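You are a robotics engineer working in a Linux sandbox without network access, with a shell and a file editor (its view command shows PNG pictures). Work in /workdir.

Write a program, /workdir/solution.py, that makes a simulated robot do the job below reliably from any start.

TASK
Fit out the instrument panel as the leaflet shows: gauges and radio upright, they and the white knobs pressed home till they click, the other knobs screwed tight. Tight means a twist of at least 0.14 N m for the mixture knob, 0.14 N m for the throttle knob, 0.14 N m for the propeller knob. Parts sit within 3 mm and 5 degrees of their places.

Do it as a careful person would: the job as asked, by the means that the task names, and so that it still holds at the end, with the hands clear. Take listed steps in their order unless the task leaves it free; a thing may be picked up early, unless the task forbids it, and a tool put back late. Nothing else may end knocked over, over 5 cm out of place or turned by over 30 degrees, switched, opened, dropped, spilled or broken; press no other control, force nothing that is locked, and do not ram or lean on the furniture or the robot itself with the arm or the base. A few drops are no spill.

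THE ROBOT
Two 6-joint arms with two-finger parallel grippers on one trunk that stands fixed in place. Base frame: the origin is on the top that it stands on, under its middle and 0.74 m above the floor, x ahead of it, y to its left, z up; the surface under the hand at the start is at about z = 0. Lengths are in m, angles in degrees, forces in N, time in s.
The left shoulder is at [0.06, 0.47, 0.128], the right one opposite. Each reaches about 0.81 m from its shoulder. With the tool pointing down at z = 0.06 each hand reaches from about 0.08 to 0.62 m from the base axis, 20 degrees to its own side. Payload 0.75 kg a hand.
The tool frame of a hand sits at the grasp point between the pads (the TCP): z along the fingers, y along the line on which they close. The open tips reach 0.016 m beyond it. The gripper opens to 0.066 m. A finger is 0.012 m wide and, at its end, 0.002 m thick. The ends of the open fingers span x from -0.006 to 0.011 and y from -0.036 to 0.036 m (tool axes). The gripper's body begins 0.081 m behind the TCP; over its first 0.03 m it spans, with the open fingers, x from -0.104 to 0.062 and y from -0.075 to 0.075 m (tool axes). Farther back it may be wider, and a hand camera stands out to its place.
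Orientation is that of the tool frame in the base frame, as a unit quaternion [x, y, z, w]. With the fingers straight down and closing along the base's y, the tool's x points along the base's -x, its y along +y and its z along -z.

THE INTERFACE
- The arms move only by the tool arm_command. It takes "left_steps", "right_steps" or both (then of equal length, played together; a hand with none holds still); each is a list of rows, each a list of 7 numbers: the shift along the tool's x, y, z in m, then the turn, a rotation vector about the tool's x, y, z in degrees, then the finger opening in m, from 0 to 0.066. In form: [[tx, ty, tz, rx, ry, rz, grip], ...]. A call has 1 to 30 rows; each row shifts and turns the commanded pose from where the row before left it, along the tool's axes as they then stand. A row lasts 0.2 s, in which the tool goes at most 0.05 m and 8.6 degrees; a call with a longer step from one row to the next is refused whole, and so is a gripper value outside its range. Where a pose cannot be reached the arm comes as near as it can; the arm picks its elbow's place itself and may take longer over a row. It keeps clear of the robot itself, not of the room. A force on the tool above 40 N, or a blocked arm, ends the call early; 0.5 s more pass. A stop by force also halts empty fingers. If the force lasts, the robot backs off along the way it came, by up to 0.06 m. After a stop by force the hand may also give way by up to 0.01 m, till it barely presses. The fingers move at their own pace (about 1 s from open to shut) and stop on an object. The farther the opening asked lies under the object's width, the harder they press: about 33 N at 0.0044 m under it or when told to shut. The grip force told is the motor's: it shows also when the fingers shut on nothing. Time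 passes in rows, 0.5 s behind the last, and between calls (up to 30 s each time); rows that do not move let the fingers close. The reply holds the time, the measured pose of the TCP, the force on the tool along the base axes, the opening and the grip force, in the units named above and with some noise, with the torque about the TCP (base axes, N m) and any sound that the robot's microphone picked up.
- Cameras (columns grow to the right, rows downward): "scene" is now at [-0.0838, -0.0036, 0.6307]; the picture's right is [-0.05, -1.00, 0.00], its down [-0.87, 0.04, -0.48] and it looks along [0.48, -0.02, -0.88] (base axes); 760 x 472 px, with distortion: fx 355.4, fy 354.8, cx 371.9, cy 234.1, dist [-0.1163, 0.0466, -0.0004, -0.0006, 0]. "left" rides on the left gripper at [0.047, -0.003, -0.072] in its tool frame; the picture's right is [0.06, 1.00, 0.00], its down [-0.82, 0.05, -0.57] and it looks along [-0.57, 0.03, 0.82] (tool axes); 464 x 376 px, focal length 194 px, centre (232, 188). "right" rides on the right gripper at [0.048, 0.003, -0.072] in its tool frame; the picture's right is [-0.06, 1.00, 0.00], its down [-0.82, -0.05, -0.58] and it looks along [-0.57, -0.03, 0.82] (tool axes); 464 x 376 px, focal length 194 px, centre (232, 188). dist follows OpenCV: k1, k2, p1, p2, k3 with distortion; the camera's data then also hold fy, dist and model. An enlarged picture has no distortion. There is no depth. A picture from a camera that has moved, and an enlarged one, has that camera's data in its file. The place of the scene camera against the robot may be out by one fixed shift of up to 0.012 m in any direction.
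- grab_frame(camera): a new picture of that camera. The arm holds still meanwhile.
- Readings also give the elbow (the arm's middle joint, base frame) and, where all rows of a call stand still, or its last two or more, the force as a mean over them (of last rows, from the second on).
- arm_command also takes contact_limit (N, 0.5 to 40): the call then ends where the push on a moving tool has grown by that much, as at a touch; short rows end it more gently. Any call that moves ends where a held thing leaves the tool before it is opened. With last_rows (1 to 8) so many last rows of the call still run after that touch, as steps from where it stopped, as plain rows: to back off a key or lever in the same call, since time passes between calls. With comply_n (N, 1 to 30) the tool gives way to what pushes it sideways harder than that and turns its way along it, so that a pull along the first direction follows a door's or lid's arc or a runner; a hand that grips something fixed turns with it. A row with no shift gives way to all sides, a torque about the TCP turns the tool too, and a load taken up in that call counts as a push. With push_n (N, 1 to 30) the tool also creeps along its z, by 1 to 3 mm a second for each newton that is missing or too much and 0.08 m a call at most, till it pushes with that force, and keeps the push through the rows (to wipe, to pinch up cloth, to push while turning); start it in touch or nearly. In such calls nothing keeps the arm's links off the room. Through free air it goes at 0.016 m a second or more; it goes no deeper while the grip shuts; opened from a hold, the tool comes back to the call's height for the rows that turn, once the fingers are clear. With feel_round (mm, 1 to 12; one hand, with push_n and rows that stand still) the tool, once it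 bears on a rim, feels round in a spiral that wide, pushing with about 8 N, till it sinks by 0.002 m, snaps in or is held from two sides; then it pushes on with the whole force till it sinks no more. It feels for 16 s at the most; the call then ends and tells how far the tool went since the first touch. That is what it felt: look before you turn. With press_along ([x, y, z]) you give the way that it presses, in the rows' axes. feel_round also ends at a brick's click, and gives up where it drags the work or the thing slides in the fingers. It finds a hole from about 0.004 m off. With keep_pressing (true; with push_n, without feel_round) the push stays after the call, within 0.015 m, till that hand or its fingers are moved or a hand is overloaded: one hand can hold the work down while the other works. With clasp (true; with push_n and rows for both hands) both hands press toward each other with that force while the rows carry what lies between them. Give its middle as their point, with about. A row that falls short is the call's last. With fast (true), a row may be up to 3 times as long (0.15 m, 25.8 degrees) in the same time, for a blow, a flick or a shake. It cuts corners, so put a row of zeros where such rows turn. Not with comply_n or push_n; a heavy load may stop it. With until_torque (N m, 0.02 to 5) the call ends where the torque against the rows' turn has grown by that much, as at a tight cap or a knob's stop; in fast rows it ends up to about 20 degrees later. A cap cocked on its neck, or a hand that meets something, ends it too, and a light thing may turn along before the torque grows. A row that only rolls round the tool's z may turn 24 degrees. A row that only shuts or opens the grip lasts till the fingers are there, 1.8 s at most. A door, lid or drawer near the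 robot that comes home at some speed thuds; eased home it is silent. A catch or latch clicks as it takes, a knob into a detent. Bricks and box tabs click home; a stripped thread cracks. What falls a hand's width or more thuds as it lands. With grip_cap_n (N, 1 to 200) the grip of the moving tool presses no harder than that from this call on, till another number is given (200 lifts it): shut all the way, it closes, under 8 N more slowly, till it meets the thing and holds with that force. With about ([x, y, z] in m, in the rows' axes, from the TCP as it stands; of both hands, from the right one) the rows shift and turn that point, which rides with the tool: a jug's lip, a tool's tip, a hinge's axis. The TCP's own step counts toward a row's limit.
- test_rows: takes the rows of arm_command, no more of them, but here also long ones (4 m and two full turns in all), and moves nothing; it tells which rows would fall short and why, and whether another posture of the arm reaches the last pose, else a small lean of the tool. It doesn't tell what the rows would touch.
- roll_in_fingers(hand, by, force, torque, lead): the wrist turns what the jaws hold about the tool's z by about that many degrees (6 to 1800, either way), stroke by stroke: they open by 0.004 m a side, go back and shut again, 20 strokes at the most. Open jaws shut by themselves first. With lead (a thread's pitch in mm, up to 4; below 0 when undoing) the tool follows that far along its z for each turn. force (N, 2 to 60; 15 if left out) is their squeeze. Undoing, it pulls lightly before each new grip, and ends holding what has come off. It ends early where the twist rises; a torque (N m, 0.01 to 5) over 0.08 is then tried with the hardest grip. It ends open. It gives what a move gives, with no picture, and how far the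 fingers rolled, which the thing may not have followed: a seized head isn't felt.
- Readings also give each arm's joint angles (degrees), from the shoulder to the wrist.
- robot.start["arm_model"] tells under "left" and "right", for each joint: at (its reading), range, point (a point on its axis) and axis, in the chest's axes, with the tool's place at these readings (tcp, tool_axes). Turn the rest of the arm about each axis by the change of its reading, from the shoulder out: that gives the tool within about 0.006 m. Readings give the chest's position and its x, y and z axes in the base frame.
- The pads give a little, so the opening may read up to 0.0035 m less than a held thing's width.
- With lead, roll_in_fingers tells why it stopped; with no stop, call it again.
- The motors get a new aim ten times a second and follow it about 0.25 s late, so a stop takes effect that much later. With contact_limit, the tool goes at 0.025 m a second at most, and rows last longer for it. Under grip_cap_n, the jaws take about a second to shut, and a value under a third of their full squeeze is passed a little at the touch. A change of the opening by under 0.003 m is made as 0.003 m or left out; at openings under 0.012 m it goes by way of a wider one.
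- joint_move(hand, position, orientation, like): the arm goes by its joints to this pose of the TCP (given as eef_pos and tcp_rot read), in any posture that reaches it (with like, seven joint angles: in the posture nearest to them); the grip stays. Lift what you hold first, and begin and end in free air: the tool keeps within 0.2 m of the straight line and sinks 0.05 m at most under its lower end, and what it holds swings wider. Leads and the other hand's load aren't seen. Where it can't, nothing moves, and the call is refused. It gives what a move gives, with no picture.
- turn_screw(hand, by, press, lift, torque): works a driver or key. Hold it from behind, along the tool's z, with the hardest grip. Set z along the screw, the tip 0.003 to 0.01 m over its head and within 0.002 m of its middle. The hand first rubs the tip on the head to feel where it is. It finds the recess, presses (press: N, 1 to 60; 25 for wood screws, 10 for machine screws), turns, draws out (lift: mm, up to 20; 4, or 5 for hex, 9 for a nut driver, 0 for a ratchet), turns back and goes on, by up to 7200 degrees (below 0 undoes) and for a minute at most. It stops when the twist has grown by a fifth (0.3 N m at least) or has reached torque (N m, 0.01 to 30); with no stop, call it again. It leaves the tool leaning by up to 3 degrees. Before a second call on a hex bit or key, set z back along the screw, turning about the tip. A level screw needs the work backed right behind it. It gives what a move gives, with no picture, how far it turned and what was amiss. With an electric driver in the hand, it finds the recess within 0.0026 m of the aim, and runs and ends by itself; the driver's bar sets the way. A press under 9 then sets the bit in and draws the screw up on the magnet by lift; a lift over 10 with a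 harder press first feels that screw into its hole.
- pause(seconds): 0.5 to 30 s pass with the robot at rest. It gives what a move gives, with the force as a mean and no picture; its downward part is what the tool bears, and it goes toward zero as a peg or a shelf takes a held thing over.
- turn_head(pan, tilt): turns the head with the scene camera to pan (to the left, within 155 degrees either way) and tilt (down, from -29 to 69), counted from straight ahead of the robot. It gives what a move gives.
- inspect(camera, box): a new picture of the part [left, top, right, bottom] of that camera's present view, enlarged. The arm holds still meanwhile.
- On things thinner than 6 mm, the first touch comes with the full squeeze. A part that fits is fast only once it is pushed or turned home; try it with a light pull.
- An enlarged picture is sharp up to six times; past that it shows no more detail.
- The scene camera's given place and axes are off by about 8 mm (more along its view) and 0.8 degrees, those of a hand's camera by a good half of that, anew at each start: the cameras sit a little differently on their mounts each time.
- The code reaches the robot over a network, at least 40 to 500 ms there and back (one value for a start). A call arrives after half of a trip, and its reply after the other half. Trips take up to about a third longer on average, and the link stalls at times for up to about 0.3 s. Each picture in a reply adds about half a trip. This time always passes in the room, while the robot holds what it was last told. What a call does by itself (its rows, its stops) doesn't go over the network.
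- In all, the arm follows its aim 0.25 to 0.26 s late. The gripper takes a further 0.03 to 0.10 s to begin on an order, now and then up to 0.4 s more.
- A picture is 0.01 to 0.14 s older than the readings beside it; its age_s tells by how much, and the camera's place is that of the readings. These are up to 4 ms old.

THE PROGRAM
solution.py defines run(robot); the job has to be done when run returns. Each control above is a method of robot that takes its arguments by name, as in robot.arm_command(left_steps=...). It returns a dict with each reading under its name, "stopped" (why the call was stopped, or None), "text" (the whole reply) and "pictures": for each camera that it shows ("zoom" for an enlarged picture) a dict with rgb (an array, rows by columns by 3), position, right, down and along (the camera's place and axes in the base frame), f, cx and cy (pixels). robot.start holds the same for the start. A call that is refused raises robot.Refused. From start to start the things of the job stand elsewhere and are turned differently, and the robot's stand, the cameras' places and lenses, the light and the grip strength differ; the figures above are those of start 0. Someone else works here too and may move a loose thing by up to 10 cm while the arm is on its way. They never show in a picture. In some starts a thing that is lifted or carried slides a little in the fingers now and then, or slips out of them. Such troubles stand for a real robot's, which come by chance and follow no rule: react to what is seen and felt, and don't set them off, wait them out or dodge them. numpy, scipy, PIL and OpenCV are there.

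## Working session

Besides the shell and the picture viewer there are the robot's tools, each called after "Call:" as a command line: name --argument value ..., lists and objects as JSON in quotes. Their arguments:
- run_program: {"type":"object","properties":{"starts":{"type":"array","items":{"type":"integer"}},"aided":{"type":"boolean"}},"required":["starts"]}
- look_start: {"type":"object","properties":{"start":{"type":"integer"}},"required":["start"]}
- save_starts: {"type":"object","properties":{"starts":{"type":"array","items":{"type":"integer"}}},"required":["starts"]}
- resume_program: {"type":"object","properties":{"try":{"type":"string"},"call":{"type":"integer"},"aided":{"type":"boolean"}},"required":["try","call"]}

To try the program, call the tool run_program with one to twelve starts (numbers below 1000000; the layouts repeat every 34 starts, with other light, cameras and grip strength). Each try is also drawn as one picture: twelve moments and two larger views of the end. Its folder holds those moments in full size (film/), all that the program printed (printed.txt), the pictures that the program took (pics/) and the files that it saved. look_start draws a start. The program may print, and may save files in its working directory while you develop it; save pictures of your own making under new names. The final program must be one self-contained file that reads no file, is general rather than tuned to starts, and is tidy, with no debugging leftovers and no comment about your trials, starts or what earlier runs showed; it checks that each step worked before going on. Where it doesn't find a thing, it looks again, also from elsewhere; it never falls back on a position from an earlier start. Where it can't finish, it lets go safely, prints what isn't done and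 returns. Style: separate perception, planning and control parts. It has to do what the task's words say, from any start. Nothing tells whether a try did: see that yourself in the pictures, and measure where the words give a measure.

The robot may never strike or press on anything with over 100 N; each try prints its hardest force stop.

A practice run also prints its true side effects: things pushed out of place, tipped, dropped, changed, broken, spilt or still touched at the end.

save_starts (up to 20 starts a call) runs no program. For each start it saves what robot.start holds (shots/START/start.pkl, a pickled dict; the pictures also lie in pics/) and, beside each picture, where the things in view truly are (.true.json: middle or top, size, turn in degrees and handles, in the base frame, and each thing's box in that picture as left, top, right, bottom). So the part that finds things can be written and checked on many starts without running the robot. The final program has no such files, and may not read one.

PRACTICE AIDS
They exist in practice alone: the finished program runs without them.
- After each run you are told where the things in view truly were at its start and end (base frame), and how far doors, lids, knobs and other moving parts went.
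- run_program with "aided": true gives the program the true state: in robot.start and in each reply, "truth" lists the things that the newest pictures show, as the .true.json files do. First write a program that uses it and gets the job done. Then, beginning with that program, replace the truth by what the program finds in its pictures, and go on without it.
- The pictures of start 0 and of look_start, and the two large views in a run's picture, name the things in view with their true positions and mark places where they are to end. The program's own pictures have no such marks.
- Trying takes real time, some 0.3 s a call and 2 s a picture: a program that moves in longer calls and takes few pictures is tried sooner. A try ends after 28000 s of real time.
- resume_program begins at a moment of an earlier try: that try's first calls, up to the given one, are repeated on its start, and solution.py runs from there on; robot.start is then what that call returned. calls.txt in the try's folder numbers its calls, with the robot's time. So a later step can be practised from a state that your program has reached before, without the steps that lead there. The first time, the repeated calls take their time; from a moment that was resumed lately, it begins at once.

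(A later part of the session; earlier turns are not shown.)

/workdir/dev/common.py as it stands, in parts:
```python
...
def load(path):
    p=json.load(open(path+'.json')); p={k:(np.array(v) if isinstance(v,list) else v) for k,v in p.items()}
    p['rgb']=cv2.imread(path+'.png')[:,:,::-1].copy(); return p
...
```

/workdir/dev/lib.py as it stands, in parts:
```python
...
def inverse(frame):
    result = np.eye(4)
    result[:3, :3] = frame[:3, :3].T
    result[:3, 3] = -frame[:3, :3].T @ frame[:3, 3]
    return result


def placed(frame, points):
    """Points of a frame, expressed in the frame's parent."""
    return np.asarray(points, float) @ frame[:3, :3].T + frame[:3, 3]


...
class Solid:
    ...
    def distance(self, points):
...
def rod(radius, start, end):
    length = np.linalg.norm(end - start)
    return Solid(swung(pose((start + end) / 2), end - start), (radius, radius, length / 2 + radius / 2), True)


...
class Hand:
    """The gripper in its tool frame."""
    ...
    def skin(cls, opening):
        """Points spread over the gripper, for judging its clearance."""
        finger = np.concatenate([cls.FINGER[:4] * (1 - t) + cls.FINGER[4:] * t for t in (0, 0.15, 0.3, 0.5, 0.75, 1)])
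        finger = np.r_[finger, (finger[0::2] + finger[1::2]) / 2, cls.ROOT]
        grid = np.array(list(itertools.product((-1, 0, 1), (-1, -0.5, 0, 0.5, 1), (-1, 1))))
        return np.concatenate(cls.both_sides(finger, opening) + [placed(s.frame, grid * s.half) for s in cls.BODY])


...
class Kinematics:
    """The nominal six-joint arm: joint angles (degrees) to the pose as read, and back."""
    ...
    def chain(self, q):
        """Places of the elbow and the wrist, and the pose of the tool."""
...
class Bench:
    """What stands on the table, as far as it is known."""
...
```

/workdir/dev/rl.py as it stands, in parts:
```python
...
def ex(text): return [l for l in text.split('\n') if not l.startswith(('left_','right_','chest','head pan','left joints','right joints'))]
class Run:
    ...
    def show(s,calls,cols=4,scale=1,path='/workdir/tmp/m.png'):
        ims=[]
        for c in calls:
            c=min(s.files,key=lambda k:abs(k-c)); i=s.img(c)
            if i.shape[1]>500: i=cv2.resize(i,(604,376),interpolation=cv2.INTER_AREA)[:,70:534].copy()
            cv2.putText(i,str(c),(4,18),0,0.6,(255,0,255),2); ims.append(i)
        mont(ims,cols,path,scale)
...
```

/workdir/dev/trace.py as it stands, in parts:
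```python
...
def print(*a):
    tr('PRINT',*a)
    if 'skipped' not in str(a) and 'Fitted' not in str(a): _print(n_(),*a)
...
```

```bash
cd /workdir; cat src/60_arm.py; cat dev/tt.sh; cat dev/sab.py
```

```text
# ======================================================================================
# Control: one soft arm
# ======================================================================================

class Trouble(Exception):
    """A step did not go as planned."""


class Arm:
    """Moves one arm in world poses. Friction makes each joint trail its aim, so the aim leads by as much."""

    STIFFNESS = np.radians([43, 265, 227, 10.4, 37, 10.4])
    # For fine moves: how far an aim must turn back before its joint does, and the least turn worth making.
    SLACK = np.array([0.25, 0, 0.6, 0, 0.35, 0.28])
    LEAST_TURN = np.array([0.025, np.inf, 0.12, np.inf, 0.07, 0.35])

    def __init__(self, robot, hand):
        self.robot, self.hand = robot, hand
        self.kinematics = Kinematics(robot.start, hand)
        self.calibration = Calibration(self.kinematics, hand)
        self.heard = []
        self.note(robot.start)
        mounted = self.kinematics.forward(self.q) @ self.calibration.mount
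        self.picture_shift = pose(mounted[:3, 3] - robot.start["pictures"][hand]["position"])
        self.aim = self.q.copy()
        self.grip = Hand.OPEN
        self.way = np.ones(6)
        self.learnt_lead = np.zeros((2, 6))

    def note(self, reply):
        read = pose(reply[self.hand + "_eef_pos"], Rotation.from_quat(reply[self.hand + "_tcp_rot"]).as_rotvec())
        self.q = self.kinematics.solve(read)
        self.opening = reply[self.hand + "_grip_width"]
        self.posture = list(reply[self.hand + "_joint angles"])
        self.stopped = reply.get("stopped")
        self.heard += [str(reply["heard"])] if "heard" in reply else []

    @property
    def tool(self):
        return self.calibration.tool(self.q)

    def solids(self):
        elbow, wrist, tool = self.kinematics.chain(self.q)
        return [rod(0.065, self.kinematics.shoulder, elbow), rod(0.05, elbow, wrist), rod(0.1, wrist, tool[:3, 3])]

    def look(self, at=None):
        """A picture from the hand's camera; with points to look at, enlarged to them."""
        if at is None:
            picture = self.robot.grab_frame(camera=self.hand)["pictures"][self.hand]
        else:
            whole = Sight(self.robot.start["pictures"][self.hand], self.tool @ self.calibration.camera_on_tool())
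            picture = enlarged(self.robot, self.hand, whole, at)
        self.q = self.kinematics.solve(self.picture_shift @ camera_pose(picture) @ inverse(self.calibration.mount))
        tool = self.tool
        fingers = [placed(tool, piece) for piece in Hand.fingers(self.opening)]
        return Sight(picture, tool @ self.calibration.camera_on_tool(), fingers)

    def lead(self, q, way):
        """Degrees by which the aim must lead each joint while it moves the given way."""
        reach = np.linalg.norm((self.kinematics.chain(q)[1] - self.kinematics.shoulder)[:2])
        rising = np.array([0.2, 0.85 - 2.2 * reach, 0.2, 0.15, 0.3, 0.2]) + self.learnt_lead[0]
        falling = np.array([-0.2, 0.15 - 5.6 * reach, -0.7, -0.15, -0.4, -0.25]) + self.learnt_lead[1]
        return np.where(way > 0, rising, falling)

    def reset_aim(self):
        """Make the robot's aim known again, in free air."""
        aim = self.q + (self.lead(self.q, np.ones(6)) + self.lead(self.q, -np.ones(6))) / 2
        tool = self.kinematics.forward(aim)
        try:
            self.note(self.robot.joint_move(hand=self.hand, position=tool[:3, 3].tolist(), like=self.posture,
                                            orientation=Rotation.from_matrix(tool[:3, :3]).as_quat().tolist()))
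            self.aim = aim
        except self.robot.Refused:
            print(f"The {self.hand} arm keeps its old aim")

    def command(self, rows, **options):
        try:
            self.note(self.robot.arm_command(**{self.hand + "_steps": rows}, **options))
        except self.robot.Refused as refusal:
            raise Trouble(f"a move of the {self.hand} arm was refused") from refusal

    def rows(self, start, end):
        """Rows that lead from one aim to the next, as few as the robot allows."""
        step = six(inverse(self.kinematics.forward(start)) @ self.kinematics.forward(end))
        if np.linalg.norm(step[:3]) < 0.048 and np.linalg.norm(step[3:]) < math.radians(8.4):
            return [[*step[:3].tolist(), *np.degrees(step[3:]).tolist(), self.grip]]
        return self.rows(start, (start + end) / 2) + self.rows((start + end) / 2, end)

    def send(self, aims):
        """Run through joint aims. False if the robot stopped early."""
        rows = [row for start, end in zip([self.aim, *aims], aims) for row in self.rows(start, end)]
        for first in range(0, len(rows), 30):
            self.command(rows[first:first + 30])
            if self.stopped:
                break
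        self.aim = self.q.copy() if self.stopped else aims[-1]
        return not self.stopped

    def follow(self, path, retries=4):
        """Move through joint postures, a row each.

        With the elbow nearly straight, the joints' friction alone can read as a force that stops the arm.
        """
        aims = []
        for before, q in zip([self.q, *path], path):
            self.way = np.where(np.abs(q - before) > 0.05, np.sign(q - before), self.way)
            aims.append(np.clip(q + self.lead(q, self.way), *(self.kinematics.limits + (2, -2)).T))
        moved = self.way * (path[-1] - self.q) > 1.0
        if not self.send(aims):
            if not retries or self.kinematics.bend(self.q) > 40:
                return False
            return self.follow(path[np.abs(path - self.q).max(1).argmin():], retries - 1)
        surprise = np.clip(self.aim - self.q - self.lead(self.q, self.way), -0.5, 0.5) * moved
        self.learnt_lead[(self.way < 0).astype(int), np.arange(6)] += 0.3 * surprise
        return True

    def glide(self, goal, step=0.02):
        """Move the tool along a straight line."""
        frames = [self.calibration.lifted(frame, 0) for frame in between(self.tool, goal, step)[:-1]] + [goal]
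        return self.follow([self.calibration.joints(frame) for frame in frames])

    def nudge(self, goal, point=(0, 0, 0)):
        """Make a short move with the joints that stick least, so that a point of the tool gets to its place."""
        def miss(q):
            tool = self.calibration.tool(q)
            return np.r_[(placed(goal, point) - placed(tool, point)) / (0.0003, 0.0003, 0.001),
                         np.degrees(six(goal @ inverse(tool))[3:]) / (2, 2, 0.3)]

        slopes = np.array([miss(self.q) - miss(self.q + 0.01 * axis) for axis in np.eye(6)]).T / 0.01
        change = np.full(6, 1e3)
        for _ in range(2):
            change = np.linalg.lstsq(slopes * (np.abs(change) > self.LEAST_TURN), miss(self.q), rcond=1e-9)[0]
        way = np.where(np.abs(change) > 1e-6, np.sign(change), self.way)
        start, self.way = self.aim + self.SLACK * (way - self.way) / 2, way
        aims = np.linspace(start, start + change, 2 + int(gap(self.tool, goal)[0] / 0.004))[1:]
        return self.send([*aims, aims[-1]])

    def settle(self, goal, tolerance=0.001, tries=4, point=(0, 0, 0)):
        """Nudge till the point is that near its place, or three times that in height; gives the distance left."""
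        for count in range(tries + 1):
            miss = placed(goal, point) - placed(self.tool, point)
            spin = math.degrees(six(goal @ inverse(self.tool))[5])
            if count == tries or np.linalg.norm(miss * (1, 1, 0.35)) < tolerance and abs(spin) < 0.7:
                return np.linalg.norm(miss)
            if not self.nudge(goal, point):
                raise Trouble(f"the {self.hand} hand has run into something")

    def set_grip(self, opening, **options):
        self.grip = float(min(opening, Hand.OPEN))
        self.command([[0.0] * 6 + [self.grip]] * 2, **options)

    def travel(self, goal, solids, load=np.zeros((0, 3))):
        """Move through free air to a pose; load is the corners of what is held, in the tool's frame."""
        path = route(self, self.calibration.joints(goal), max(self.opening, self.grip), solids, load)
        if path is None:
            raise Trouble(f"the {self.hand} arm has no free way")
        if not self.follow(path):
            raise Trouble(f"the {self.hand} arm was stopped on its way")
        if gap(self.tool, goal)[0] > 0.012:
            self.reset_aim()
            self.glide(goal)

    def rise(self, height):
        return self.glide(self.calibration.lifted(self.tool, height))

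    def press(self, q, force):
        """Press straight down from a posture with so many newtons."""
        torques = self.kinematics.torques(q, -force * Z)
        self.way = np.where(np.abs(torques) > 0.5, np.sign(torques), self.way)
        self.send([q + self.lead(q, self.way) * (np.abs(torques) > 0.5) + torques / self.STIFFNESS])

    def feel_round(self):
        """Let the robot seek the hole under what the hand holds."""
        self.command([[0.0] * 6 + [self.grip]] * 3, push_n=12, feel_round=4, press_along=(-self.tool[2, :3]).tolist())
        self.aim = self.q.copy()

    def relax(self):
        """Stop pushing against what the tool touches; a stop has done that already."""
        if not self.stopped:
            self.send([self.q + self.lead(self.q, self.way) / 2])

    def twist(self, angle, step=23.0, **options):
        """Roll the tool about its z until its last joint stands at that angle. False if it stopped early."""
        before, by = self.q, angle - self.kinematics.sense * self.aim[5]
        count = math.ceil(abs(by) / step) or 1
        self.command([[0.0] * 5 + [by / count, self.grip]] * count, **options)
        self.way[5] = math.copysign(1, self.kinematics.sense * by)
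        if self.stopped:
            self.aim = np.r_[before[:5], self.q[5]]
            self.way[1:3] = 1
        else:
            self.aim = np.r_[self.aim[:5], self.kinematics.sense * angle]
        return not self.stopped

    @property
    def twist_angle(self):
        return self.kinematics.sense * self.q[5]
#!/bin/bash
# tt.sh RUN FROM TO [grep -v pattern]
awk -v a=$2 -v b=$3 '$1+0>=a && $1+0<=b' /workdir/runs/$1*/trace.txt | grep -v -E "${4:-found|  panel|grip 0|carry_over|pick_up|let_go|line_up}" | cut -c1-${W:-130} | sed 's/  */ /g'
# sabotage: drop each gauge / the radio once, tipped
SAB={}; _co=Carry.carry_over
def carry_over(s,frame,above):
    if s.part.name in SAB or isinstance(s.part,Knob): return _co(s,frame,above)
    SAB[s.part.name]=1; arm=s.arm; B=s.bench
    rng=np.random.default_rng(int(abs(B.panel.frame[1,3])*1e5)%1000+len(SAB))
    goal=arm.calibration.lifted(s.tool_for(frame),above); solids=B.obstacles(s.part)+[Bench.CLUTTER]; load=s.part.corners(s.held)
    path=route(arm,arm.calibration.joints(goal),arm.grip,solids,load)
    k=int(rng.integers(len(path)//3,len(path)+1)); arm.follow(path[:max(k,1)])
    for _ in range(40):
        a=rng.uniform(0,6.28); t=turn((math.cos(a),math.sin(a),0),rng.uniform(25,50))@arm.tool; t[:3,3]=arm.tool[:3,3]+0.012*Z
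        q=arm.calibration.joints(t)
        if arm.kinematics.ease(q)>3 and abs(q-arm.q).max()<70 and clearance(arm,[q],0.066,solids,load)>0.005: arm.follow(joint_line(arm,arm.q,q)); break
    arm.set_grip(s.grasp.opening); arm.set_grip(0); _print(n_(),'DROP',s.part.name,arm.tool[:3,3].round(3))
    raise Trouble('sabotage')
Carry.carry_over=carry_over
```

```bash
cd /workdir/dev; ./tt.sh 030_start17 315 395 | cut -c1-200 | head -90
```

```text
 315 measure turn gauge 10.0/10.2 (327 383 50.7 y90 l179.6) moved [-0.0 0.1 -0.3 0.2 -0.1 0.1]
 317 measure turn gauge 9.9/10.2 (324 382 8.5 y90 l179.9) moved [0.2 -0.2 -0.3 0.1 0.1 0.1]
 322 LEG turn gauge left tilt 42 w 0.045 merit 15 (325 382 0.0 y-90 l180.0) -> (320 400 28.6 y30 l79.6) 
 323 travel left (303 382 93.9 y-180 l42.0) [-0.6 0.5 -1.3 0.4 0.1 -0.4]
 324 measure turn gauge 7.3/7.4 (324 383 -3.0 y-90 l179.9) moved [-0.6 1.1 -3.0 -0.0 -0.1 0.2]
 326 measure turn gauge 7.0/7.1 (324 383 -3.1 y-90 l179.9) moved [0.2 0.1 -0.2 0.0 -0.0 -0.0]
 330 settle [-4.3 -1.4 50.6 -0.7 0.8 -0.8]
 333 settle [-28.3 -12.8 34.4 -4.4 9.5 -13.4]
 333 give_up
 339 PRINT Trouble: the fingers do not get round the turn gauge
 339 LEG turn gauge left tilt 38 w 0.045 merit 8 (324 383 -3.1 y-90 l179.9) -> (320 400 28.6 y30 l79.6) 
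 340 travel left (303 383 91.6 y-180 l38.1) [-0.8 0.7 -4.2 0.1 0.5 0.0]
 341 measure turn gauge 8.3/8.3 (324 383 -2.9 y-90 l179.9) moved [-0.3 0.1 0.2 -0.0 0.0 0.0]
 343 measure turn gauge 7.7/7.7 (324 383 -2.8 y-90 l179.9) moved [0.2 -0.2 0.2 0.0 -0.0 0.1]
 347 settle [-6.5 0.9 35.2 -0.2 2.0 0.2]
 350 settle [-6.6 1.5 34.9 -0.2 2.1 0.2]
 350 give_up
 355 PRINT Trouble: the fingers do not get round the turn gauge
 355 LEG turn gauge left tilt 38 w 0.045 merit 6 (324 383 -2.8 y-90 l179.9) -> (320 400 28.6 y30 l79.6) 
 356 travel left (303 383 92.0 y-180 l38.1) [-1.3 0.4 -5.9 0.2 0.5 0.1]
 357 measure turn gauge 6.8/6.8 (324 383 -3.0 y-90 l179.9) moved [-0.3 0.1 -0.2 0.0 0.0 -0.1]
 359 measure turn gauge 6.8/6.9 (324 383 -2.9 y-90 l179.9) moved [0.3 -0.2 0.1 0.0 0.0 0.1]
 363 settle [-6.0 0.9 35.4 0.1 2.1 -0.1]
 366 settle [-6.3 0.9 34.9 0.1 2.1 -0.1]
 366 give_up
 371 PRINT Trouble: the fingers do not get round the turn gauge
 371 LEG turn gauge left tilt 38 w 0.045 merit 6 (324 383 -2.9 y-90 l179.9) -> (320 400 28.6 y30 l79.6) 
 372 travel left (303 383 91.9 y-180 l38.0) [-2.3 1.4 -6.3 0.4 0.5 0.2]
 373 measure turn gauge 8.0/8.0 (324 383 -3.0 y-90 l180.0) moved [-0.1 0.2 -0.1 0.0 0.0 0.0]
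 375 measure turn gauge 7.9/7.9 (324 383 -2.7 y-90 l179.9) moved [-0.1 -0.0 0.3 0.0 0.0 -0.0]
 379 settle [-8.1 2.6 35.1 0.1 2.1 0.1]
 382 settle [-8.6 2.4 34.7 0.1 2.1 -0.1]
 382 give_up
 387 PRINT Trouble: the fingers do not get round the turn gauge
 387 PRINT Not done: the turn gauge: the fingers do not get round the turn gauge
 387 PART heading gauge call 387 t=655 real 710
 387 LEG heading gauge left tilt 0 w 0.054 merit 27 (385 453 42.2 y106 l0.1) -> (294 183 62.5 y-90 l0.0) home
 389 travel left (384 456 111.2 y106 l0.1) [1.6 -0.5 -5.9 -0.4 0.5 0.9]
 390 measure heading gauge 12.0/12.0 (387 454 41.0 y106 l0.1) moved [1.8 0.9 -1.2 -0.0 -0.1 0.1]
 392 measure heading gauge 12.0/12.0 (386 454 41.2 y106 l0.2) moved [-0.2 0.2 0.2 -0.0 -0.1 -0.0]
 395 settle [0.6 -0.4 -0.4 -0.1 1.1 -0.0]
```

```bash
cd /workdir/dev; sed -n 1,60p rl.py; grep -n -E "^ *(327|328|344|345)\b" ../runs/030_start17/calls.txt | cut -c1-400; W=200 ./tt.sh 030_start17 296 330 'XXXX' | head -50
```

```text
# run loader: R=Run('010_start0'); R.pic(call) -> picture dict ; R.sight(call)
from common import load,mont,pickle,glob,os,sys
from lib import *
import __main__, lib
for _n in ("Solid","Fit","Grasp"): setattr(__main__,_n,getattr(lib,_n))
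np.set_printoptions(precision=4,suppress=True,linewidth=180)
def mm(T): v=six(T); return np.r_[v[:3]*1000,np.degrees(v[3:])].round(2)
def ex(text): return [l for l in text.split('\n') if not l.startswith(('left_','right_','chest','head pan','left joints','right joints'))]
class Run:
    def __init__(s,name):
        s.dir=glob.glob(f'/workdir/runs/{name}*')[0]; s.L=pickle.load(open(s.dir+'/log.pkl','rb'))
        fs=[f[:-4] for f in sorted(glob.glob(s.dir+'/pics/*.png'),key=lambda f:int(os.path.basename(f).split('_')[0]))]
        calls=[i for i,(n,k,d) in enumerate(s.L) if i and d['pictures']]; fs=fs[len(fs)-len(calls):]
        s.files=dict(zip(calls,fs)); s.S={d['call']:d for d in pickle.load(open(s.dir+'/sights.pkl','rb'))}
    def pic(s,c): return load(s.files[c])
    def img(s,c): return cv2.imread(s.files[c]+'.png')
    def sight(s,c,mask=True):
        d=s.S[c]; return Sight(s.pic(c),d['frame'],[placed(d['tool'],p) for p in Hand.fingers(d['opening'])] if mask and 'tool' in d else None)
    def show(s,calls,cols=4,scale=1,path='/workdir/tmp/m.png'):
        ims=[]
        for c in calls:
            c=min(s.files,key=lambda k:abs(k-c)); i=s.img(c)
            if i.shape[1]>500: i=cv2.resize(i,(604,376),interpolation=cv2.INTER_AREA)[:,70:534].copy()
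            cv2.putText(i,str(c),(4,18),0,0.6,(255,0,255),2); ims.append(i)
        mont(ims,cols,path,scale)
def draw(sight,solids,crop=None,size=300,col=(0,255,0),img=None):
    im=np.ascontiguousarray(sight.rgb[...,::-1].astype(np.uint8)) if img is None else img
    im=(im*(0.7+0.3*sight.clear[...,None])).astype(np.uint8)
    px=sight.project(np.concatenate([s.corners() for s in solids]) if crop is None else crop); c=(px.min(0)+px.max(0))/2; r=(px.max(0)-px.min(0)).max()*0.7; k=size/2/r
    M=np.array([[k,0,size/2-k*c[0]],[0,k,size/2-k*c[1]]]); im=cv2.warpAffine(im,M,(size,size),flags=cv2.INTER_CUBIC)
    for s in solids:
        p=sight.project(s.corners())@M[:,:2].T+M[:,2]; cv2.polylines(im,[cv2.convexHull((p*16).astype(np.int32))],True,col,1,cv2.LINE_AA,4)
    return im
if __name__=='__main__':
    R=Run(sys.argv[1]); a=sys.argv[2:]
    if len(a)==1 and '-' in a[0]: lo,hi=map(int,a[0].split('-')); calls=[c for c in R.files if lo<=c<=hi]
    else: calls=list(map(int,a))
    n=len(calls); R.show(calls,min(n,4 if n<=12 else 6),0.85 if n<=8 else 0.7 if n<=12 else 0.55)
327:327 585.9 s arm_command
328:328 586.8 s arm_command
344:344 600.9 s arm_command
345:345 601.7 s arm_command
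 296 askew turn gauge None truth ([0.318, 0.39, 0.018], 79.0, 180)
 296 found turn gauge None truth ([0.318, 0.39, 0.018], 79.0)
 297 travel left (383 284 184.9 y180 l20.0) [0.3 -0.7 -0.2 -0.0 0.4 -0.0]
 298 askew turn gauge None truth ([0.318, 0.39, 0.018], 79.0, 180)
 298 found turn gauge None truth ([0.318, 0.39, 0.018], 79.0)
 299 travel left (295 368 184.9 y-90 l20.0) [1.0 -0.4 -0.1 0.0 -0.1 0.0]
 300 askew turn gauge None truth ([0.318, 0.39, 0.018], 79.0, 180)
 300 found turn gauge None truth ([0.318, 0.39, 0.018], 79.0)
 301 travel left (299 196 184.9 y90 l20.0) [0.1 0.9 -1.1 0.1 0.0 0.1]
 302 askew turn gauge None truth ([0.318, 0.39, 0.018], 79.0, 180)
 302 found turn gauge None truth ([0.318, 0.39, 0.018], 79.0)
 303 travel left (211 280 184.9 y0 l20.0) [-0.5 -0.9 -0.9 0.1 -0.0 -0.3]
 304 askew turn gauge None truth ([0.318, 0.39, 0.018], 79.0, 180)
 304 found turn gauge None truth ([0.318, 0.39, 0.018], 79.0)
 304 tumbled turn gauge (325 382 -2.3 y79 l180.0)
 304 LEG turn gauge left tilt 0 w 0.045 merit 31 (325 382 -2.3 y-11 l180.0) -> (325 382 0.0 y90 l180.0) 
 304 pick_up
 305 travel left (322 370 97.7 y-101 l0.0) [1.0 -1.2 -1.1 -0.1 -0.1 -0.1]
 306 measure turn gauge 6.8/6.9 (325 381 -3.0 y-11 l180.0) moved [-0.1 -0.4 -0.7 -0.0 -0.0 -0.2]
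 308 measure turn gauge 10.0/10.0 (325 382 -3.0 y-11 l179.9) moved [0.2 0.1 -0.0 -0.0 0.1 0.0]
 309 settle [0.2 0.4 -0.6 0.2 0.1 -0.7]
 310 grip 0 -> 0.044
 311 measure turn gauge 9.9/10.2 (325 382 -2.6 y-11 l179.1) moved [0.5 0.1 1.3 1.0 -0.3 0.1]
 313 measure turn gauge 10.0/10.2 (324 382 56.2 y-11 l178.6) moved [-0.1 -0.1 0.1 0.2 0.1 0.0]
 313 put_down
 313 carry_over
 314 travel left (335 382 88.3 y-1 l0.9) [2.1 0.6 1.1 0.0 -0.3 -0.4]
 315 measure turn gauge 10.0/10.2 (327 383 50.7 y90 l179.6) moved [-0.0 0.1 -0.3 0.2 -0.1 0.1]
 317 measure turn gauge 9.9/10.2 (324 382 8.5 y90 l179.9) moved [0.2 -0.2 -0.3 0.1 0.1 0.1]
 319 let_go
 320 grip 0.059 -> 0.059
 322 LEG turn gauge left tilt 42 w 0.045 merit 15 (325 382 0.0 y-90 l180.0) -> (320 400 28.6 y30 l79.6) 
 322 pick_up
 323 travel left (303 382 93.9 y-180 l42.0) [-0.6 0.5 -1.3 0.4 0.1 -0.4]
 324 measure turn gauge 7.3/7.4 (324 383 -3.0 y-90 l179.9) moved [-0.6 1.1 -3.0 -0.0 -0.1 0.2]
 326 measure turn gauge 7.0/7.1 (324 383 -3.1 y-90 l179.9) moved [0.2 0.1 -0.2 0.0 -0.0 -0.0]
 330 settle [-4.3 -1.4 50.6 -0.7 0.8 -0.8]
```

```bash
cd /workdir/dev; python3 -c "
from rl import *
R=Run('030_start17')
for c in (323,325,327,328,329,344,345):
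    n,k,d=R.L[c]; print(c,n,ex(d['text'])[:4],d['left_joint angles'],d['left_eef_pos'],d['left_wrist_force'])
R.show([324,326,341,343],4,0.8)
"; sed -n 1,200p ../src/40_kinematics.py
```

```text
323 arm_command ['time: 583.4', 'stops so far: 1, the hardest at 40 N'] [34.6, -34.6, 0.0, 158.5, -47.3, 30.9, -107.5] [0.2932, 0.4006, 0.0883] [11.9, -7.2, 0.2]
325 arm_command ['time: 584.4', "left hand out of reach, approached as far as the arm can: row 1 (row 1: the arm would meet the robot's body; short by 0.013 m and 1.0 degrees)", 'stops so far: 1, the hardest at 40 N'] [34.7, -33.4, 0.0, 159.8, -51.5, 28.8, -102.4] [0.2932, 0.4004, 0.0809] [-2.6, -1.4, 9.5]
327 arm_command ['time: 585.9', "left hand out of reach, approached as far as the arm can: row 4 (row 4: the arm would meet the robot's body; short by 0.005 m and 0.0 degrees)", 'stops so far: 1, the hardest at 40 N'] [34.7, -33.7, 0.0, 159.7, -50.3, 28.6, -104.1] [0.2923, 0.3988, 0.0816] [-4.0, -2.4, 9.6]
328 arm_command ['time: 586.8', "left hand out of reach, approached as far as the arm can: row 1 (row 1: the arm would meet the robot's body; short by 0.007 m and 2.0 degrees)", 'stops so far: 1, the hardest at 40 N'] [34.2, -33.6, 0.0, 160.1, -49.0, 28.2, -104.7] [0.2897, 0.4001, 0.078] [-1.0, -3.0, 7.3]
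329 arm_command ['time: 587.6', "left hand out of reach, approached as far as the arm can: row 1 (row 1: the arm would meet the robot's body; short by 0.009 m and 3.0 degrees)", 'stops so far: 1, the hardest at 40 N'] [34.2, -33.6, 0.0, 160.2, -49.0, 28.2, -104.7] [0.2894, 0.4001, 0.0777] [-0.8, -1.8, 6.6]
344 arm_command ['time: 600.9', "left hand out of reach, approached as far as the arm can: row 3 (row 3: the arm would meet the robot's body; short by 0.005 m and 0.0 degrees)", 'stops so far: 1, the hardest at 40 N'] [31.6, -30.0, 0.0, 158.4, -41.9, 28.1, -112.3] [0.2898, 0.4021, 0.067] [-3.1, 2.1, 7.8]
345 arm_command ['time: 601.7', "left hand out of reach, approached as far as the arm can: row 1 (row 1: the arm would meet the robot's body; short by 0.006 m and 2.0 degrees)", 'stops so far: 1, the hardest at 40 N'] [31.7, -30.0, 0.0, 158.5, -40.9, 27.9, -112.8] [0.288, 0.4011, 0.0653] [-0.2, -4.8, 5.9]
# ======================================================================================
# Planning: kinematics, clearance, paths and grasps
# ======================================================================================

class Kinematics:
    """The nominal six-joint arm: joint angles (degrees) to the pose as read, and back."""

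    JOINTS = [0, 1, 3, 4, 5, 6]

    def __init__(self, start, hand):
        model = start["arm_model"][hand]
        points = np.array(model["point"])
        upper = points[3] - points[1]
        self.sense = np.sign(model["axis"][0][2])
        self.shoulder = points[1] + start["chest position"]
        self.upper = np.linalg.norm(upper)
        self.fore = np.linalg.norm(points[5] - points[3])
        self.tool = np.linalg.norm(model["tcp"] - points[5])
        forward = np.cross(model["axis"][1], Z)
        self.crank = math.degrees(math.atan2(upper @ forward, upper[2])) - model["at"][1]
        self.limits = np.array(model["range"])[self.JOINTS]

    def chain(self, q):
        """Places of the elbow and the wrist, and the pose of the tool."""
        waist = turn(Z, self.sense * q[0])
        elbow = self.shoulder + self.upper * (waist @ turn(Y, q[1] + self.crank))[:3, 2]
        forearm = waist @ turn(Y, q[1] + q[2])
        wrist = elbow + self.fore * forearm[:3, 2]
        tool = forearm @ turn(Z, self.sense * q[3]) @ turn(Y, q[4]) @ turn(Z, self.sense * q[5])
        tool[:3, 3] = wrist + self.tool * tool[:3, 2]
        return elbow, wrist, tool

    def forward(self, q):
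        return self.chain(q)[2]

    def solve(self, tool):
        """Elbow-up joint angles for a pose; a pose too far away gives the stretched arm."""
        reach = tool[:3, 3] - self.tool * tool[:3, 2] - self.shoulder
        length, a, b = np.linalg.norm(reach), self.upper, self.fore
        waist = math.degrees(math.atan2(reach[1], reach[0]))
        at_shoulder, at_elbow = np.degrees(np.arccos(np.clip(
            [(a * a + length ** 2 - b * b) / (2 * a * length), (a * a + b * b - length ** 2) / (2 * a * b)], -1, 1)))
        shoulder = angle_between(reach, Z) - at_shoulder - self.crank
        elbow = 180 - at_elbow + self.crank
        m = inverse(turn(Z, waist) @ turn(Y, shoulder + elbow)) @ tool
        roll, pitch, twist = np.degrees([math.atan2(m[1, 2], m[0, 2]), math.acos(np.clip(m[2, 2], -1, 1)),
                                         math.atan2(m[2, 1], -m[2, 0])])
        return np.array([self.sense * waist, shoulder, elbow, self.sense * roll, pitch, self.sense * twist])

    def within_reach(self, tool):
        """The pose, leant about the TCP as far as is needed to keep the elbow bent."""
        outward = tool[:3, 3] - self.shoulder
        length, limit = np.linalg.norm(outward), 0.988 * (self.upper + self.fore)
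        allowed = np.clip((length ** 2 + self.tool ** 2 - limit ** 2) / (2 * length * self.tool), -1, 1)
        excess = max(0.0, angle_between(tool[:3, 2], outward) - math.degrees(math.acos(allowed)))
        return swung(tool, turn(unit(np.cross(tool[:3, 2], outward)), excess)[:3, :3] @ tool[:3, 2])

    def bend(self, q):
        return q[2] - self.crank

    def ease(self, q):
        """Degrees that a posture keeps from the joints' ends and from a stretched elbow or wrist."""
        ends = np.minimum(q - self.limits[:, 0], self.limits[:, 1] - q).min() - 3
        return min(ends, 0.6 * (self.bend(q) - 13), q[4] - 15, 100 - abs(q[3]), 120 - abs(q[0]))

    def torques(self, q, force):
        """Joint torques (N m) that make the tool exert a force."""
        here = self.forward(q)[:3, 3]
        return np.array([(self.forward(q + 0.01 * axis)[:3, 3] - here) @ force for axis in np.eye(6)]) / math.radians(0.01)
```

```bash
cd /workdir/dev; cat > t_body.py <<'E'
from rl import *
import re
bad=[];ok=[]
for d in sorted(glob.glob('/workdir/runs/0[12][0-9]_*')+glob.glob('/workdir/runs/03*')):
    try: L=pickle.load(open(d+'/log.pkl','rb'))
    except Exception as e: continue
    st=L[0][2]
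    if 'arm_model' not in st: continue
    K={h:Kinematics(st,h) for h in ('left','right')}
    for c,(n,k,r) in enumerate(L):
        if n!='arm_command': continue
        for h in K:
            if h+'_steps' not in k: continue
            q=np.array(r[h+'_joint angles'])[Kinematics.JOINTS]
            if q[2]<125 and 'would meet' not in r['text']: continue
            e,w,t=K[h].chain(q); rad=np.linalg.norm((w-K[h].shoulder)[:2])
            rec=(os.path.basename(d),c,h,q.round(0),round(rad,3),round(w[2],3))
            if 'would meet' in r['text']: bad.append(rec+(re.findall('would meet [^;]*',r['text'])[0],))
            else: ok.append(rec)
seen=set()
for b in bad:
    if (b[0],b[1]//30) not in seen: print(b); seen.add((b[0],b[1]//30))
print(len(ok),K['left'].limits,K['left'].tool,K['left'].crank)
seen=set()
for o in sorted(ok,key=lambda o:-o[3][2]):
    if o[0] not in seen and len(seen)<14: print(o); seen.add(o[0])
E
python3 t_body.py
```

```text
('021_start1', 589, 'right', array([ 60., -20., 151.,  -8.,  59., -27.]), np.float64(0.18), np.float64(0.234), "would meet the robot's body")
('021_start1', 610, 'right', array([ 60., -21., 151.,  -8.,  60., -27.]), np.float64(0.177), np.float64(0.238), "would meet the robot's body")
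('021_start1', 631, 'right', array([ 60., -21., 151.,  -8.,  60., -27.]), np.float64(0.177), np.float64(0.237), "would meet the robot's body")
('021_start1', 673, 'right', array([ 60., -21., 151.,  -8.,  60., -28.]), np.float64(0.179), np.float64(0.237), "would meet the robot's body")
('021_start1', 694, 'right', array([ 60., -21., 151.,  -8.,  60., -27.]), np.float64(0.178), np.float64(0.237), "would meet the robot's body")
('021_start1', 736, 'right', array([ 60., -22., 151.,  -8.,  61., -28.]), np.float64(0.177), np.float64(0.24), "would meet the robot's body")
('021_start1', 757, 'right', array([ 59., -21., 151.,  -8.,  60., -28.]), np.float64(0.179), np.float64(0.237), "would meet the robot's body")
('021_start1', 780, 'right', array([ 60., -20., 151.,  -8.,  60., -27.]), np.float64(0.18), np.float64(0.235), "would meet the robot's body")
('023_start1', 502, 'right', array([ 60., -21., 151.,  -8.,  60., -27.]), np.float64(0.177), np.float64(0.237), "would meet the robot's body")
('030_start17', 325, 'left', array([  35.,  -33.,  160.,  -52.,   29., -102.]), np.float64(0.126), np.float64(0.233), "would meet the robot's body")
('030_start17', 330, 'left', array([  34.,  -34.,  160.,  -49.,   28., -105.]), np.float64(0.124), np.float64(0.232), "would meet the robot's body")
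('030_start17', 360, 'left', array([  32.,  -30.,  158.,  -43.,   28., -112.]), np.float64(0.138), np.float64(0.231), "would meet the robot's body")
2610 [[-175.  175.]
 [-104.   70.]
 [   2.  178.]
 [-175.  175.]
 [-105.  126.]
 [-175.  175.]] 0.19970923864458548 11.233572217729629
('026_start17', 526, 'left', array([ 59., -30., 163.,  46.,  26., -67.]), np.float64(0.121), np.float64(0.212))
('030_start17', 336, 'left', array([  27.,  -34.,  161.,  -23.,   21., -142.]), np.float64(0.119), np.float64(0.228))
('030_start20', 250, 'right', array([114., -10., 158., -90.,  34., -45.]), np.float64(0.168), np.float64(0.179))
('021_start3', 470, 'right', array([ 58., -19., 155.,   5.,  46.,  28.]), np.float64(0.168), np.float64(0.218))
('023_start19', 42, 'left', array([ 50., -23., 155., -29.,  35.,  68.]), np.float64(0.161), np.float64(0.225))
('023_start26', 275, 'left', array([ 26., -20., 154.,  24.,  28., -52.]), np.float64(0.17), np.float64(0.222))
('024_start26', 42, 'left', array([ 25., -20., 154.,  25.,  28., -54.]), np.float64(0.169), np.float64(0.22))
('026_start16', 260, 'right', array([ 43., -26., 154.,   2.,  39., -18.]), np.float64(0.161), np.float64(0.24))
('026_start26', 248, 'left', array([ 25., -20., 154.,  25.,  28., -54.]), np.float64(0.17), np.float64(0.221))
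('029_start41', 526, 'right', array([ 33., -21., 154.,  -1.,  48., -26.]), np.float64(0.169), np.float64(0.226))
('029_start52', 473, 'right', array([  0., -21., 154.,  -1.,  48., -33.]), np.float64(0.166), np.float64(0.225))
('029_start54', 645, 'right', array([  8., -22., 154.,   1.,  46., -22.]), np.float64(0.165), np.float64(0.225))
('015_start4', 420, 'right', array([   0.,  -11.,  153.,   47.,   48., -126.]), np.float64(0.187), np.float64(0.197))
('029_start55', 341, 'right', array([ 93., -10., 153., -48.,  51., 130.]), np.float64(0.188), np.float64(0.197))
```

```bash
cd /workdir/dev; cat > t_body2.py <<'E'
from rl import *
def info(run,c,h):
    L=pickle.load(open(glob.glob('/workdir/runs/'+run+'*')[0]+'/log.pkl','rb')); K=Kinematics(L[0][2],h); r=L[c][2]
    q=np.array(r[h+'_joint angles'])[Kinematics.JOINTS]; e,w,t=K.chain(q)
    B=Bench([K.shoulder]); pts=placed(t,np.r_[Hand.skin(0.06),[(0,0,-0.15),(0,0,-0.2)]])
    out=[]
    for s in B.robot[1:]:
        d=s.distance(pts); i=d.argmin(); out.append((round(d[i],3),placed(inverse(t),pts[i]).round(3),pts[i].round(3)))
    up=rod(0.0,K.shoulder,e); d=up.distance(pts)
    print(run,c,q.round(0),min(out,key=lambda o:o[0]),'upper',d.min().round(3),placed(inverse(t),pts[d.argmin()]).round(3),'meet' in r['text'])
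for a in [('030_start17',323,'left'),('030_start17',325,'left'),('030_start17',329,'left'),('030_start17',344,'left'),('030_start17',336,'left'),('026_start17',526,'left'),('030_start20',250,'right'),('021_start3',470,'right'),('023_start19',42,'left'),('026_start16',260,'right'),('021_start1',589,'right')]: info(*a)
E
python3 t_body2.py; W=170 ./tt.sh 030_start9 470 500 'XXX' | head -60
```

```text
030_start17 323 [  35.  -35.  158.  -47.   31. -108.] (np.float64(-0.004), array([-0.105, -0.025, -0.135]), array([0.125, 0.421, 0.124])) upper 0.082 [-0.105 -0.025 -0.135] False
030_start17 325 [  35.  -33.  160.  -52.   29. -102.] (np.float64(-0.004), array([-0.105, -0.025, -0.135]), array([0.125, 0.42 , 0.116])) upper 0.083 [-0.105 -0.025 -0.135] True
030_start17 329 [  34.  -34.  160.  -49.   28. -105.] (np.float64(-0.007), array([-0.105, -0.025, -0.135]), array([0.122, 0.421, 0.115])) upper 0.08 [-0.105 -0.025 -0.135] True
030_start17 344 [  32.  -30.  158.  -42.   28. -112.] (np.float64(-0.004), array([-0.105, -0.025, -0.135]), array([0.126, 0.42 , 0.118])) upper 0.083 [-0.105 -0.025 -0.135] True
030_start17 336 [  27.  -34.  161.  -23.   21. -142.] (np.float64(-0.02), array([-0.105, -0.025, -0.135]), array([0.121, 0.444, 0.115])) upper 0.067 [-0.105 -0.025 -0.135] False
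026_start17 526 [ 59. -30. 163.  46.  26. -67.] (np.float64(0.028), array([ 0.035, -0.037, -0.13 ]), array([0.08 , 0.358, 0.137])) upper 0.114 [ 0.035 -0.037 -0.13 ] False
030_start20 250 [114. -10. 158. -90.  34. -45.] (np.float64(0.049), array([-0.105,  0.025, -0.135]), array([-0.004, -0.351,  0.058])) upper 0.139 [-0.039  0.075 -0.13 ] False
021_start3 470 [ 58. -19. 155.   5.  46.  28.] (np.float64(0.016), array([ 0.036, -0.075, -0.081]), array([ 0.142, -0.408,  0.098])) upper 0.106 [ 0.036 -0.075 -0.13 ] False
023_start19 42 [ 50. -23. 155. -29.  35.  68.] (np.float64(0.028), array([ 0.035,  0.075, -0.13 ]), array([0.163, 0.422, 0.148])) upper 0.116 [ 0.035  0.075 -0.13 ] False
026_start16 260 [ 43. -26. 154.   2.  39. -18.] (np.float64(0.036), array([ 0.063,  0.013, -0.095]), array([ 0.151, -0.39 ,  0.124])) upper 0.122 [ 0.063  0.013 -0.095] False
021_start1 589 [ 60. -20. 151.  -8.  59. -27.] (np.float64(0.01), array([ 0.036,  0.075, -0.081]), array([ 0.079, -0.376,  0.124])) upper 0.096 [ 0.036  0.075 -0.081] True
 470 settle [0.1 0.1 -0.9 0.2 0.2 -0.2]
 471 grip 0 -> 0.053
 472 measure heading gauge 12.0/12.0 (108 315 41.3 y78 l0.6) moved [0.4 0.1 1.2 0.1 0.1 -0.1]
 474 measure heading gauge 12.0/12.0 (108 315 101.2 y78 l0.7) moved [-0.2 0.1 0.6 -0.0 0.1 0.0]
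 477 grip 0.066 -> 0.0659
 478 grip 0 -> 0.0
 478 give_up
 481 grip 0.066 -> 0.0659
 482 PRINT Trouble: sabotage
 482 look_round
 483 travel left (251 185 206.2 y0 l20.0) [0.3 -1.0 1.3 -0.2 -0.4 -0.2]
 484 askew heading gauge None truth ([0.261, 0.152, 0.026], 59.0, 78)
 484 found heading gauge None truth ([0.261, 0.152, 0.026], 59.0)
 485 travel left (310 189 184.9 y180 l20.0) [1.8 -0.1 -0.2 -0.0 -0.8 0.5]
 486 askew heading gauge (260 141 28.6 y60 l78.0) truth ([0.261, 0.152, 0.026], 59.0, 78)
 486 PRINT Trouble: no hand can take the heading gauge
 486 look_round
 486 survey
 487 travel left (270 500 300.0 y0 l0.0) [-0.7 -0.3 -0.4 -0.1 0.2 0.1]
 495 found heading gauge None truth ([0.261, 0.152, 0.026], 59.0)
 495 found climb gauge (197 194 30.0 y-68 l0.0) truth ([0.216, 0.196, 0.015], -68.0)
 495 found radio (500 -321 17.1 y-178 l80.4) truth ([0.515, -0.335, 0.016], -178.0)
 495 found volume knob (38 -233 14.5 y0 l0.0) truth 
 495 found tuning knob None truth 
 495 found mixture knob (65 -30 20.2 y-0 l0.0) truth ([0.083, -0.028, 0.01], 92.0)
 495 found propeller knob (171 -372 20.3 y-0 l0.0) truth ([0.187, -0.372, 0.01], -78.0)
 495 found throttle knob (226 -353 20.2 y-0 l0.0) truth ([0.242, -0.354, 0.01], -39.0)
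 495 search_panel
 496 found heading gauge None truth ([0.261, 0.152, 0.026], 59.0)
 496 sweep
 497 travel right (419 -132 166.2 y90 l20.0) [-0.7 -0.2 -2.1 -0.1 0.0 0.2]
 498 found heading gauge None truth ([0.261, 0.152, 0.026], 59.0)
 498 found tuning knob None truth 
 499 travel right (396 -37 166.2 y150 l20.0) [-1.2 0.8 -2.3 -0.3 0.2 -0.1]
 500 found heading gauge None truth ([0.261, 0.152, 0.026], 59.0)
 500 found tuning knob None truth 
```

```bash
cd /workdir/dev; python3 rl.py 030_start9 484 486 3 4; cat t_plan2.py; cat t_plan.py
```

```text
from t_plan import *
rng=np.random.default_rng(int(sys.argv[1]))
for trial in range(int(sys.argv[2])):
    s=int(rng.integers(34)); arms,B=world(s); pl=Planner(B,arms); k=int(rng.integers(6)); p=B.parts[k]
    if p.frame is None: continue
    for o in B.parts[:k]: o.frame=B.panel.frame@o.home; o.fast=True
    a,b=p.frame[:3,3],(B.panel.frame@p.home)[:3,3]; rest=p.face_down if trial%2 else p.rests[2+int(rng.integers(4))]
    for _ in range(300):
        spot=(a+(b-a)*rng.uniform()**2+rng.normal(0,0.025,3))*(1,1,0); on=B.panel.solids()[0].distance(spot+0.01*Z)<-0.009
        f=upright(spot+0.0512*Z*on,rng.uniform(0,360))@rest
        pts=np.r_[p.corners(f),p.corners(f)*0.5+0.5*f[:3,3]]
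        if min(x.distance(pts).min() for x in B.obstacles(p))>0: break
    p.frame=f; o=''; t0=time.time(); gapw=min(x.distance(pts+0.001*Z).min() for x in B.obstacles(p))
    for n in range(6):
        leg=pl.next_leg(p)
        if leg is None: o+=' NONE'; break
        o+=' %s%d/%.0f(%d)>%d'%(leg.arm.hand[0],leg.grasp.tilt,leg.grasp.width*1000,leg.merit,lean_of(leg.end)); p.frame=leg.end
        if leg.ends_home: break
    print(s,p.name[:4],f[:3,3].round(2),round(lean_of(f)),'gap %.0f'%(gapw*1000),o,round(time.time()-t0),flush=True)
from rl import *
import time,json
WORLDS=pickle.load(open('worlds.pkl','rb'))
class Rb: pass
def world(s):
    st=pickle.load(open(f'/workdir/shots/{s}/start.pkl','rb')); r=Rb(); r.start=st
    arms=[Arm(r,h) for h in('left','right')]; B=Bench([a.kinematics.shoulder for a in arms]); T={}
    B.panel.frame,T=WORLDS[s]; h=Head(None); h.whole=h.sight(st['pictures']['scene'])
    lf=[t for t in T if t['name']=='leaflet']
    B.set_leaflet(upright((*lf[0]['centre'][:2],0),lf[0]['yaw']+90)@shift(-0.095) if lf else find_leaflet(h.whole)[1])
    W=[t for t in T if t['name']=='radio knob']
    for p in B.parts:
        t=W.pop() if isinstance(p,PushKnob) and W else ([t for t in T if t['name'].startswith(p.name) and 'radio knob'!=t['name']]+[None])[0]
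        if t: p.frame=upright((*t['centre'][:2],0),t['yaw'] if len(p.SPINS)==1 else 0)@(shift(0,-0.012)@p.lying if p.name=='radio' else p.standing)
    return arms,B
if __name__=='__main__':
  for s in map(int,sys.argv[1:]):
    arms,B=world(s); pl=Planner(B,arms); out=[]; t0=time.time()
    for p in B.parts:
        o=p.name[:4]+':'
        for k in range(4):
            if p.frame is None: o+='?'; break
            leg=pl.next_leg(p)
            if leg is None: o+='NONE'; break
            o+='%s%d(%d)'%(leg.arm.hand[0],leg.grasp.tilt,leg.merit); p.frame=leg.end
            if leg.ends_home: break
        p.frame=B.panel.frame@p.home; p.fast=True; out.append(o)
    print(s,' '.join(out),round(time.time()-t0),flush=True)
```

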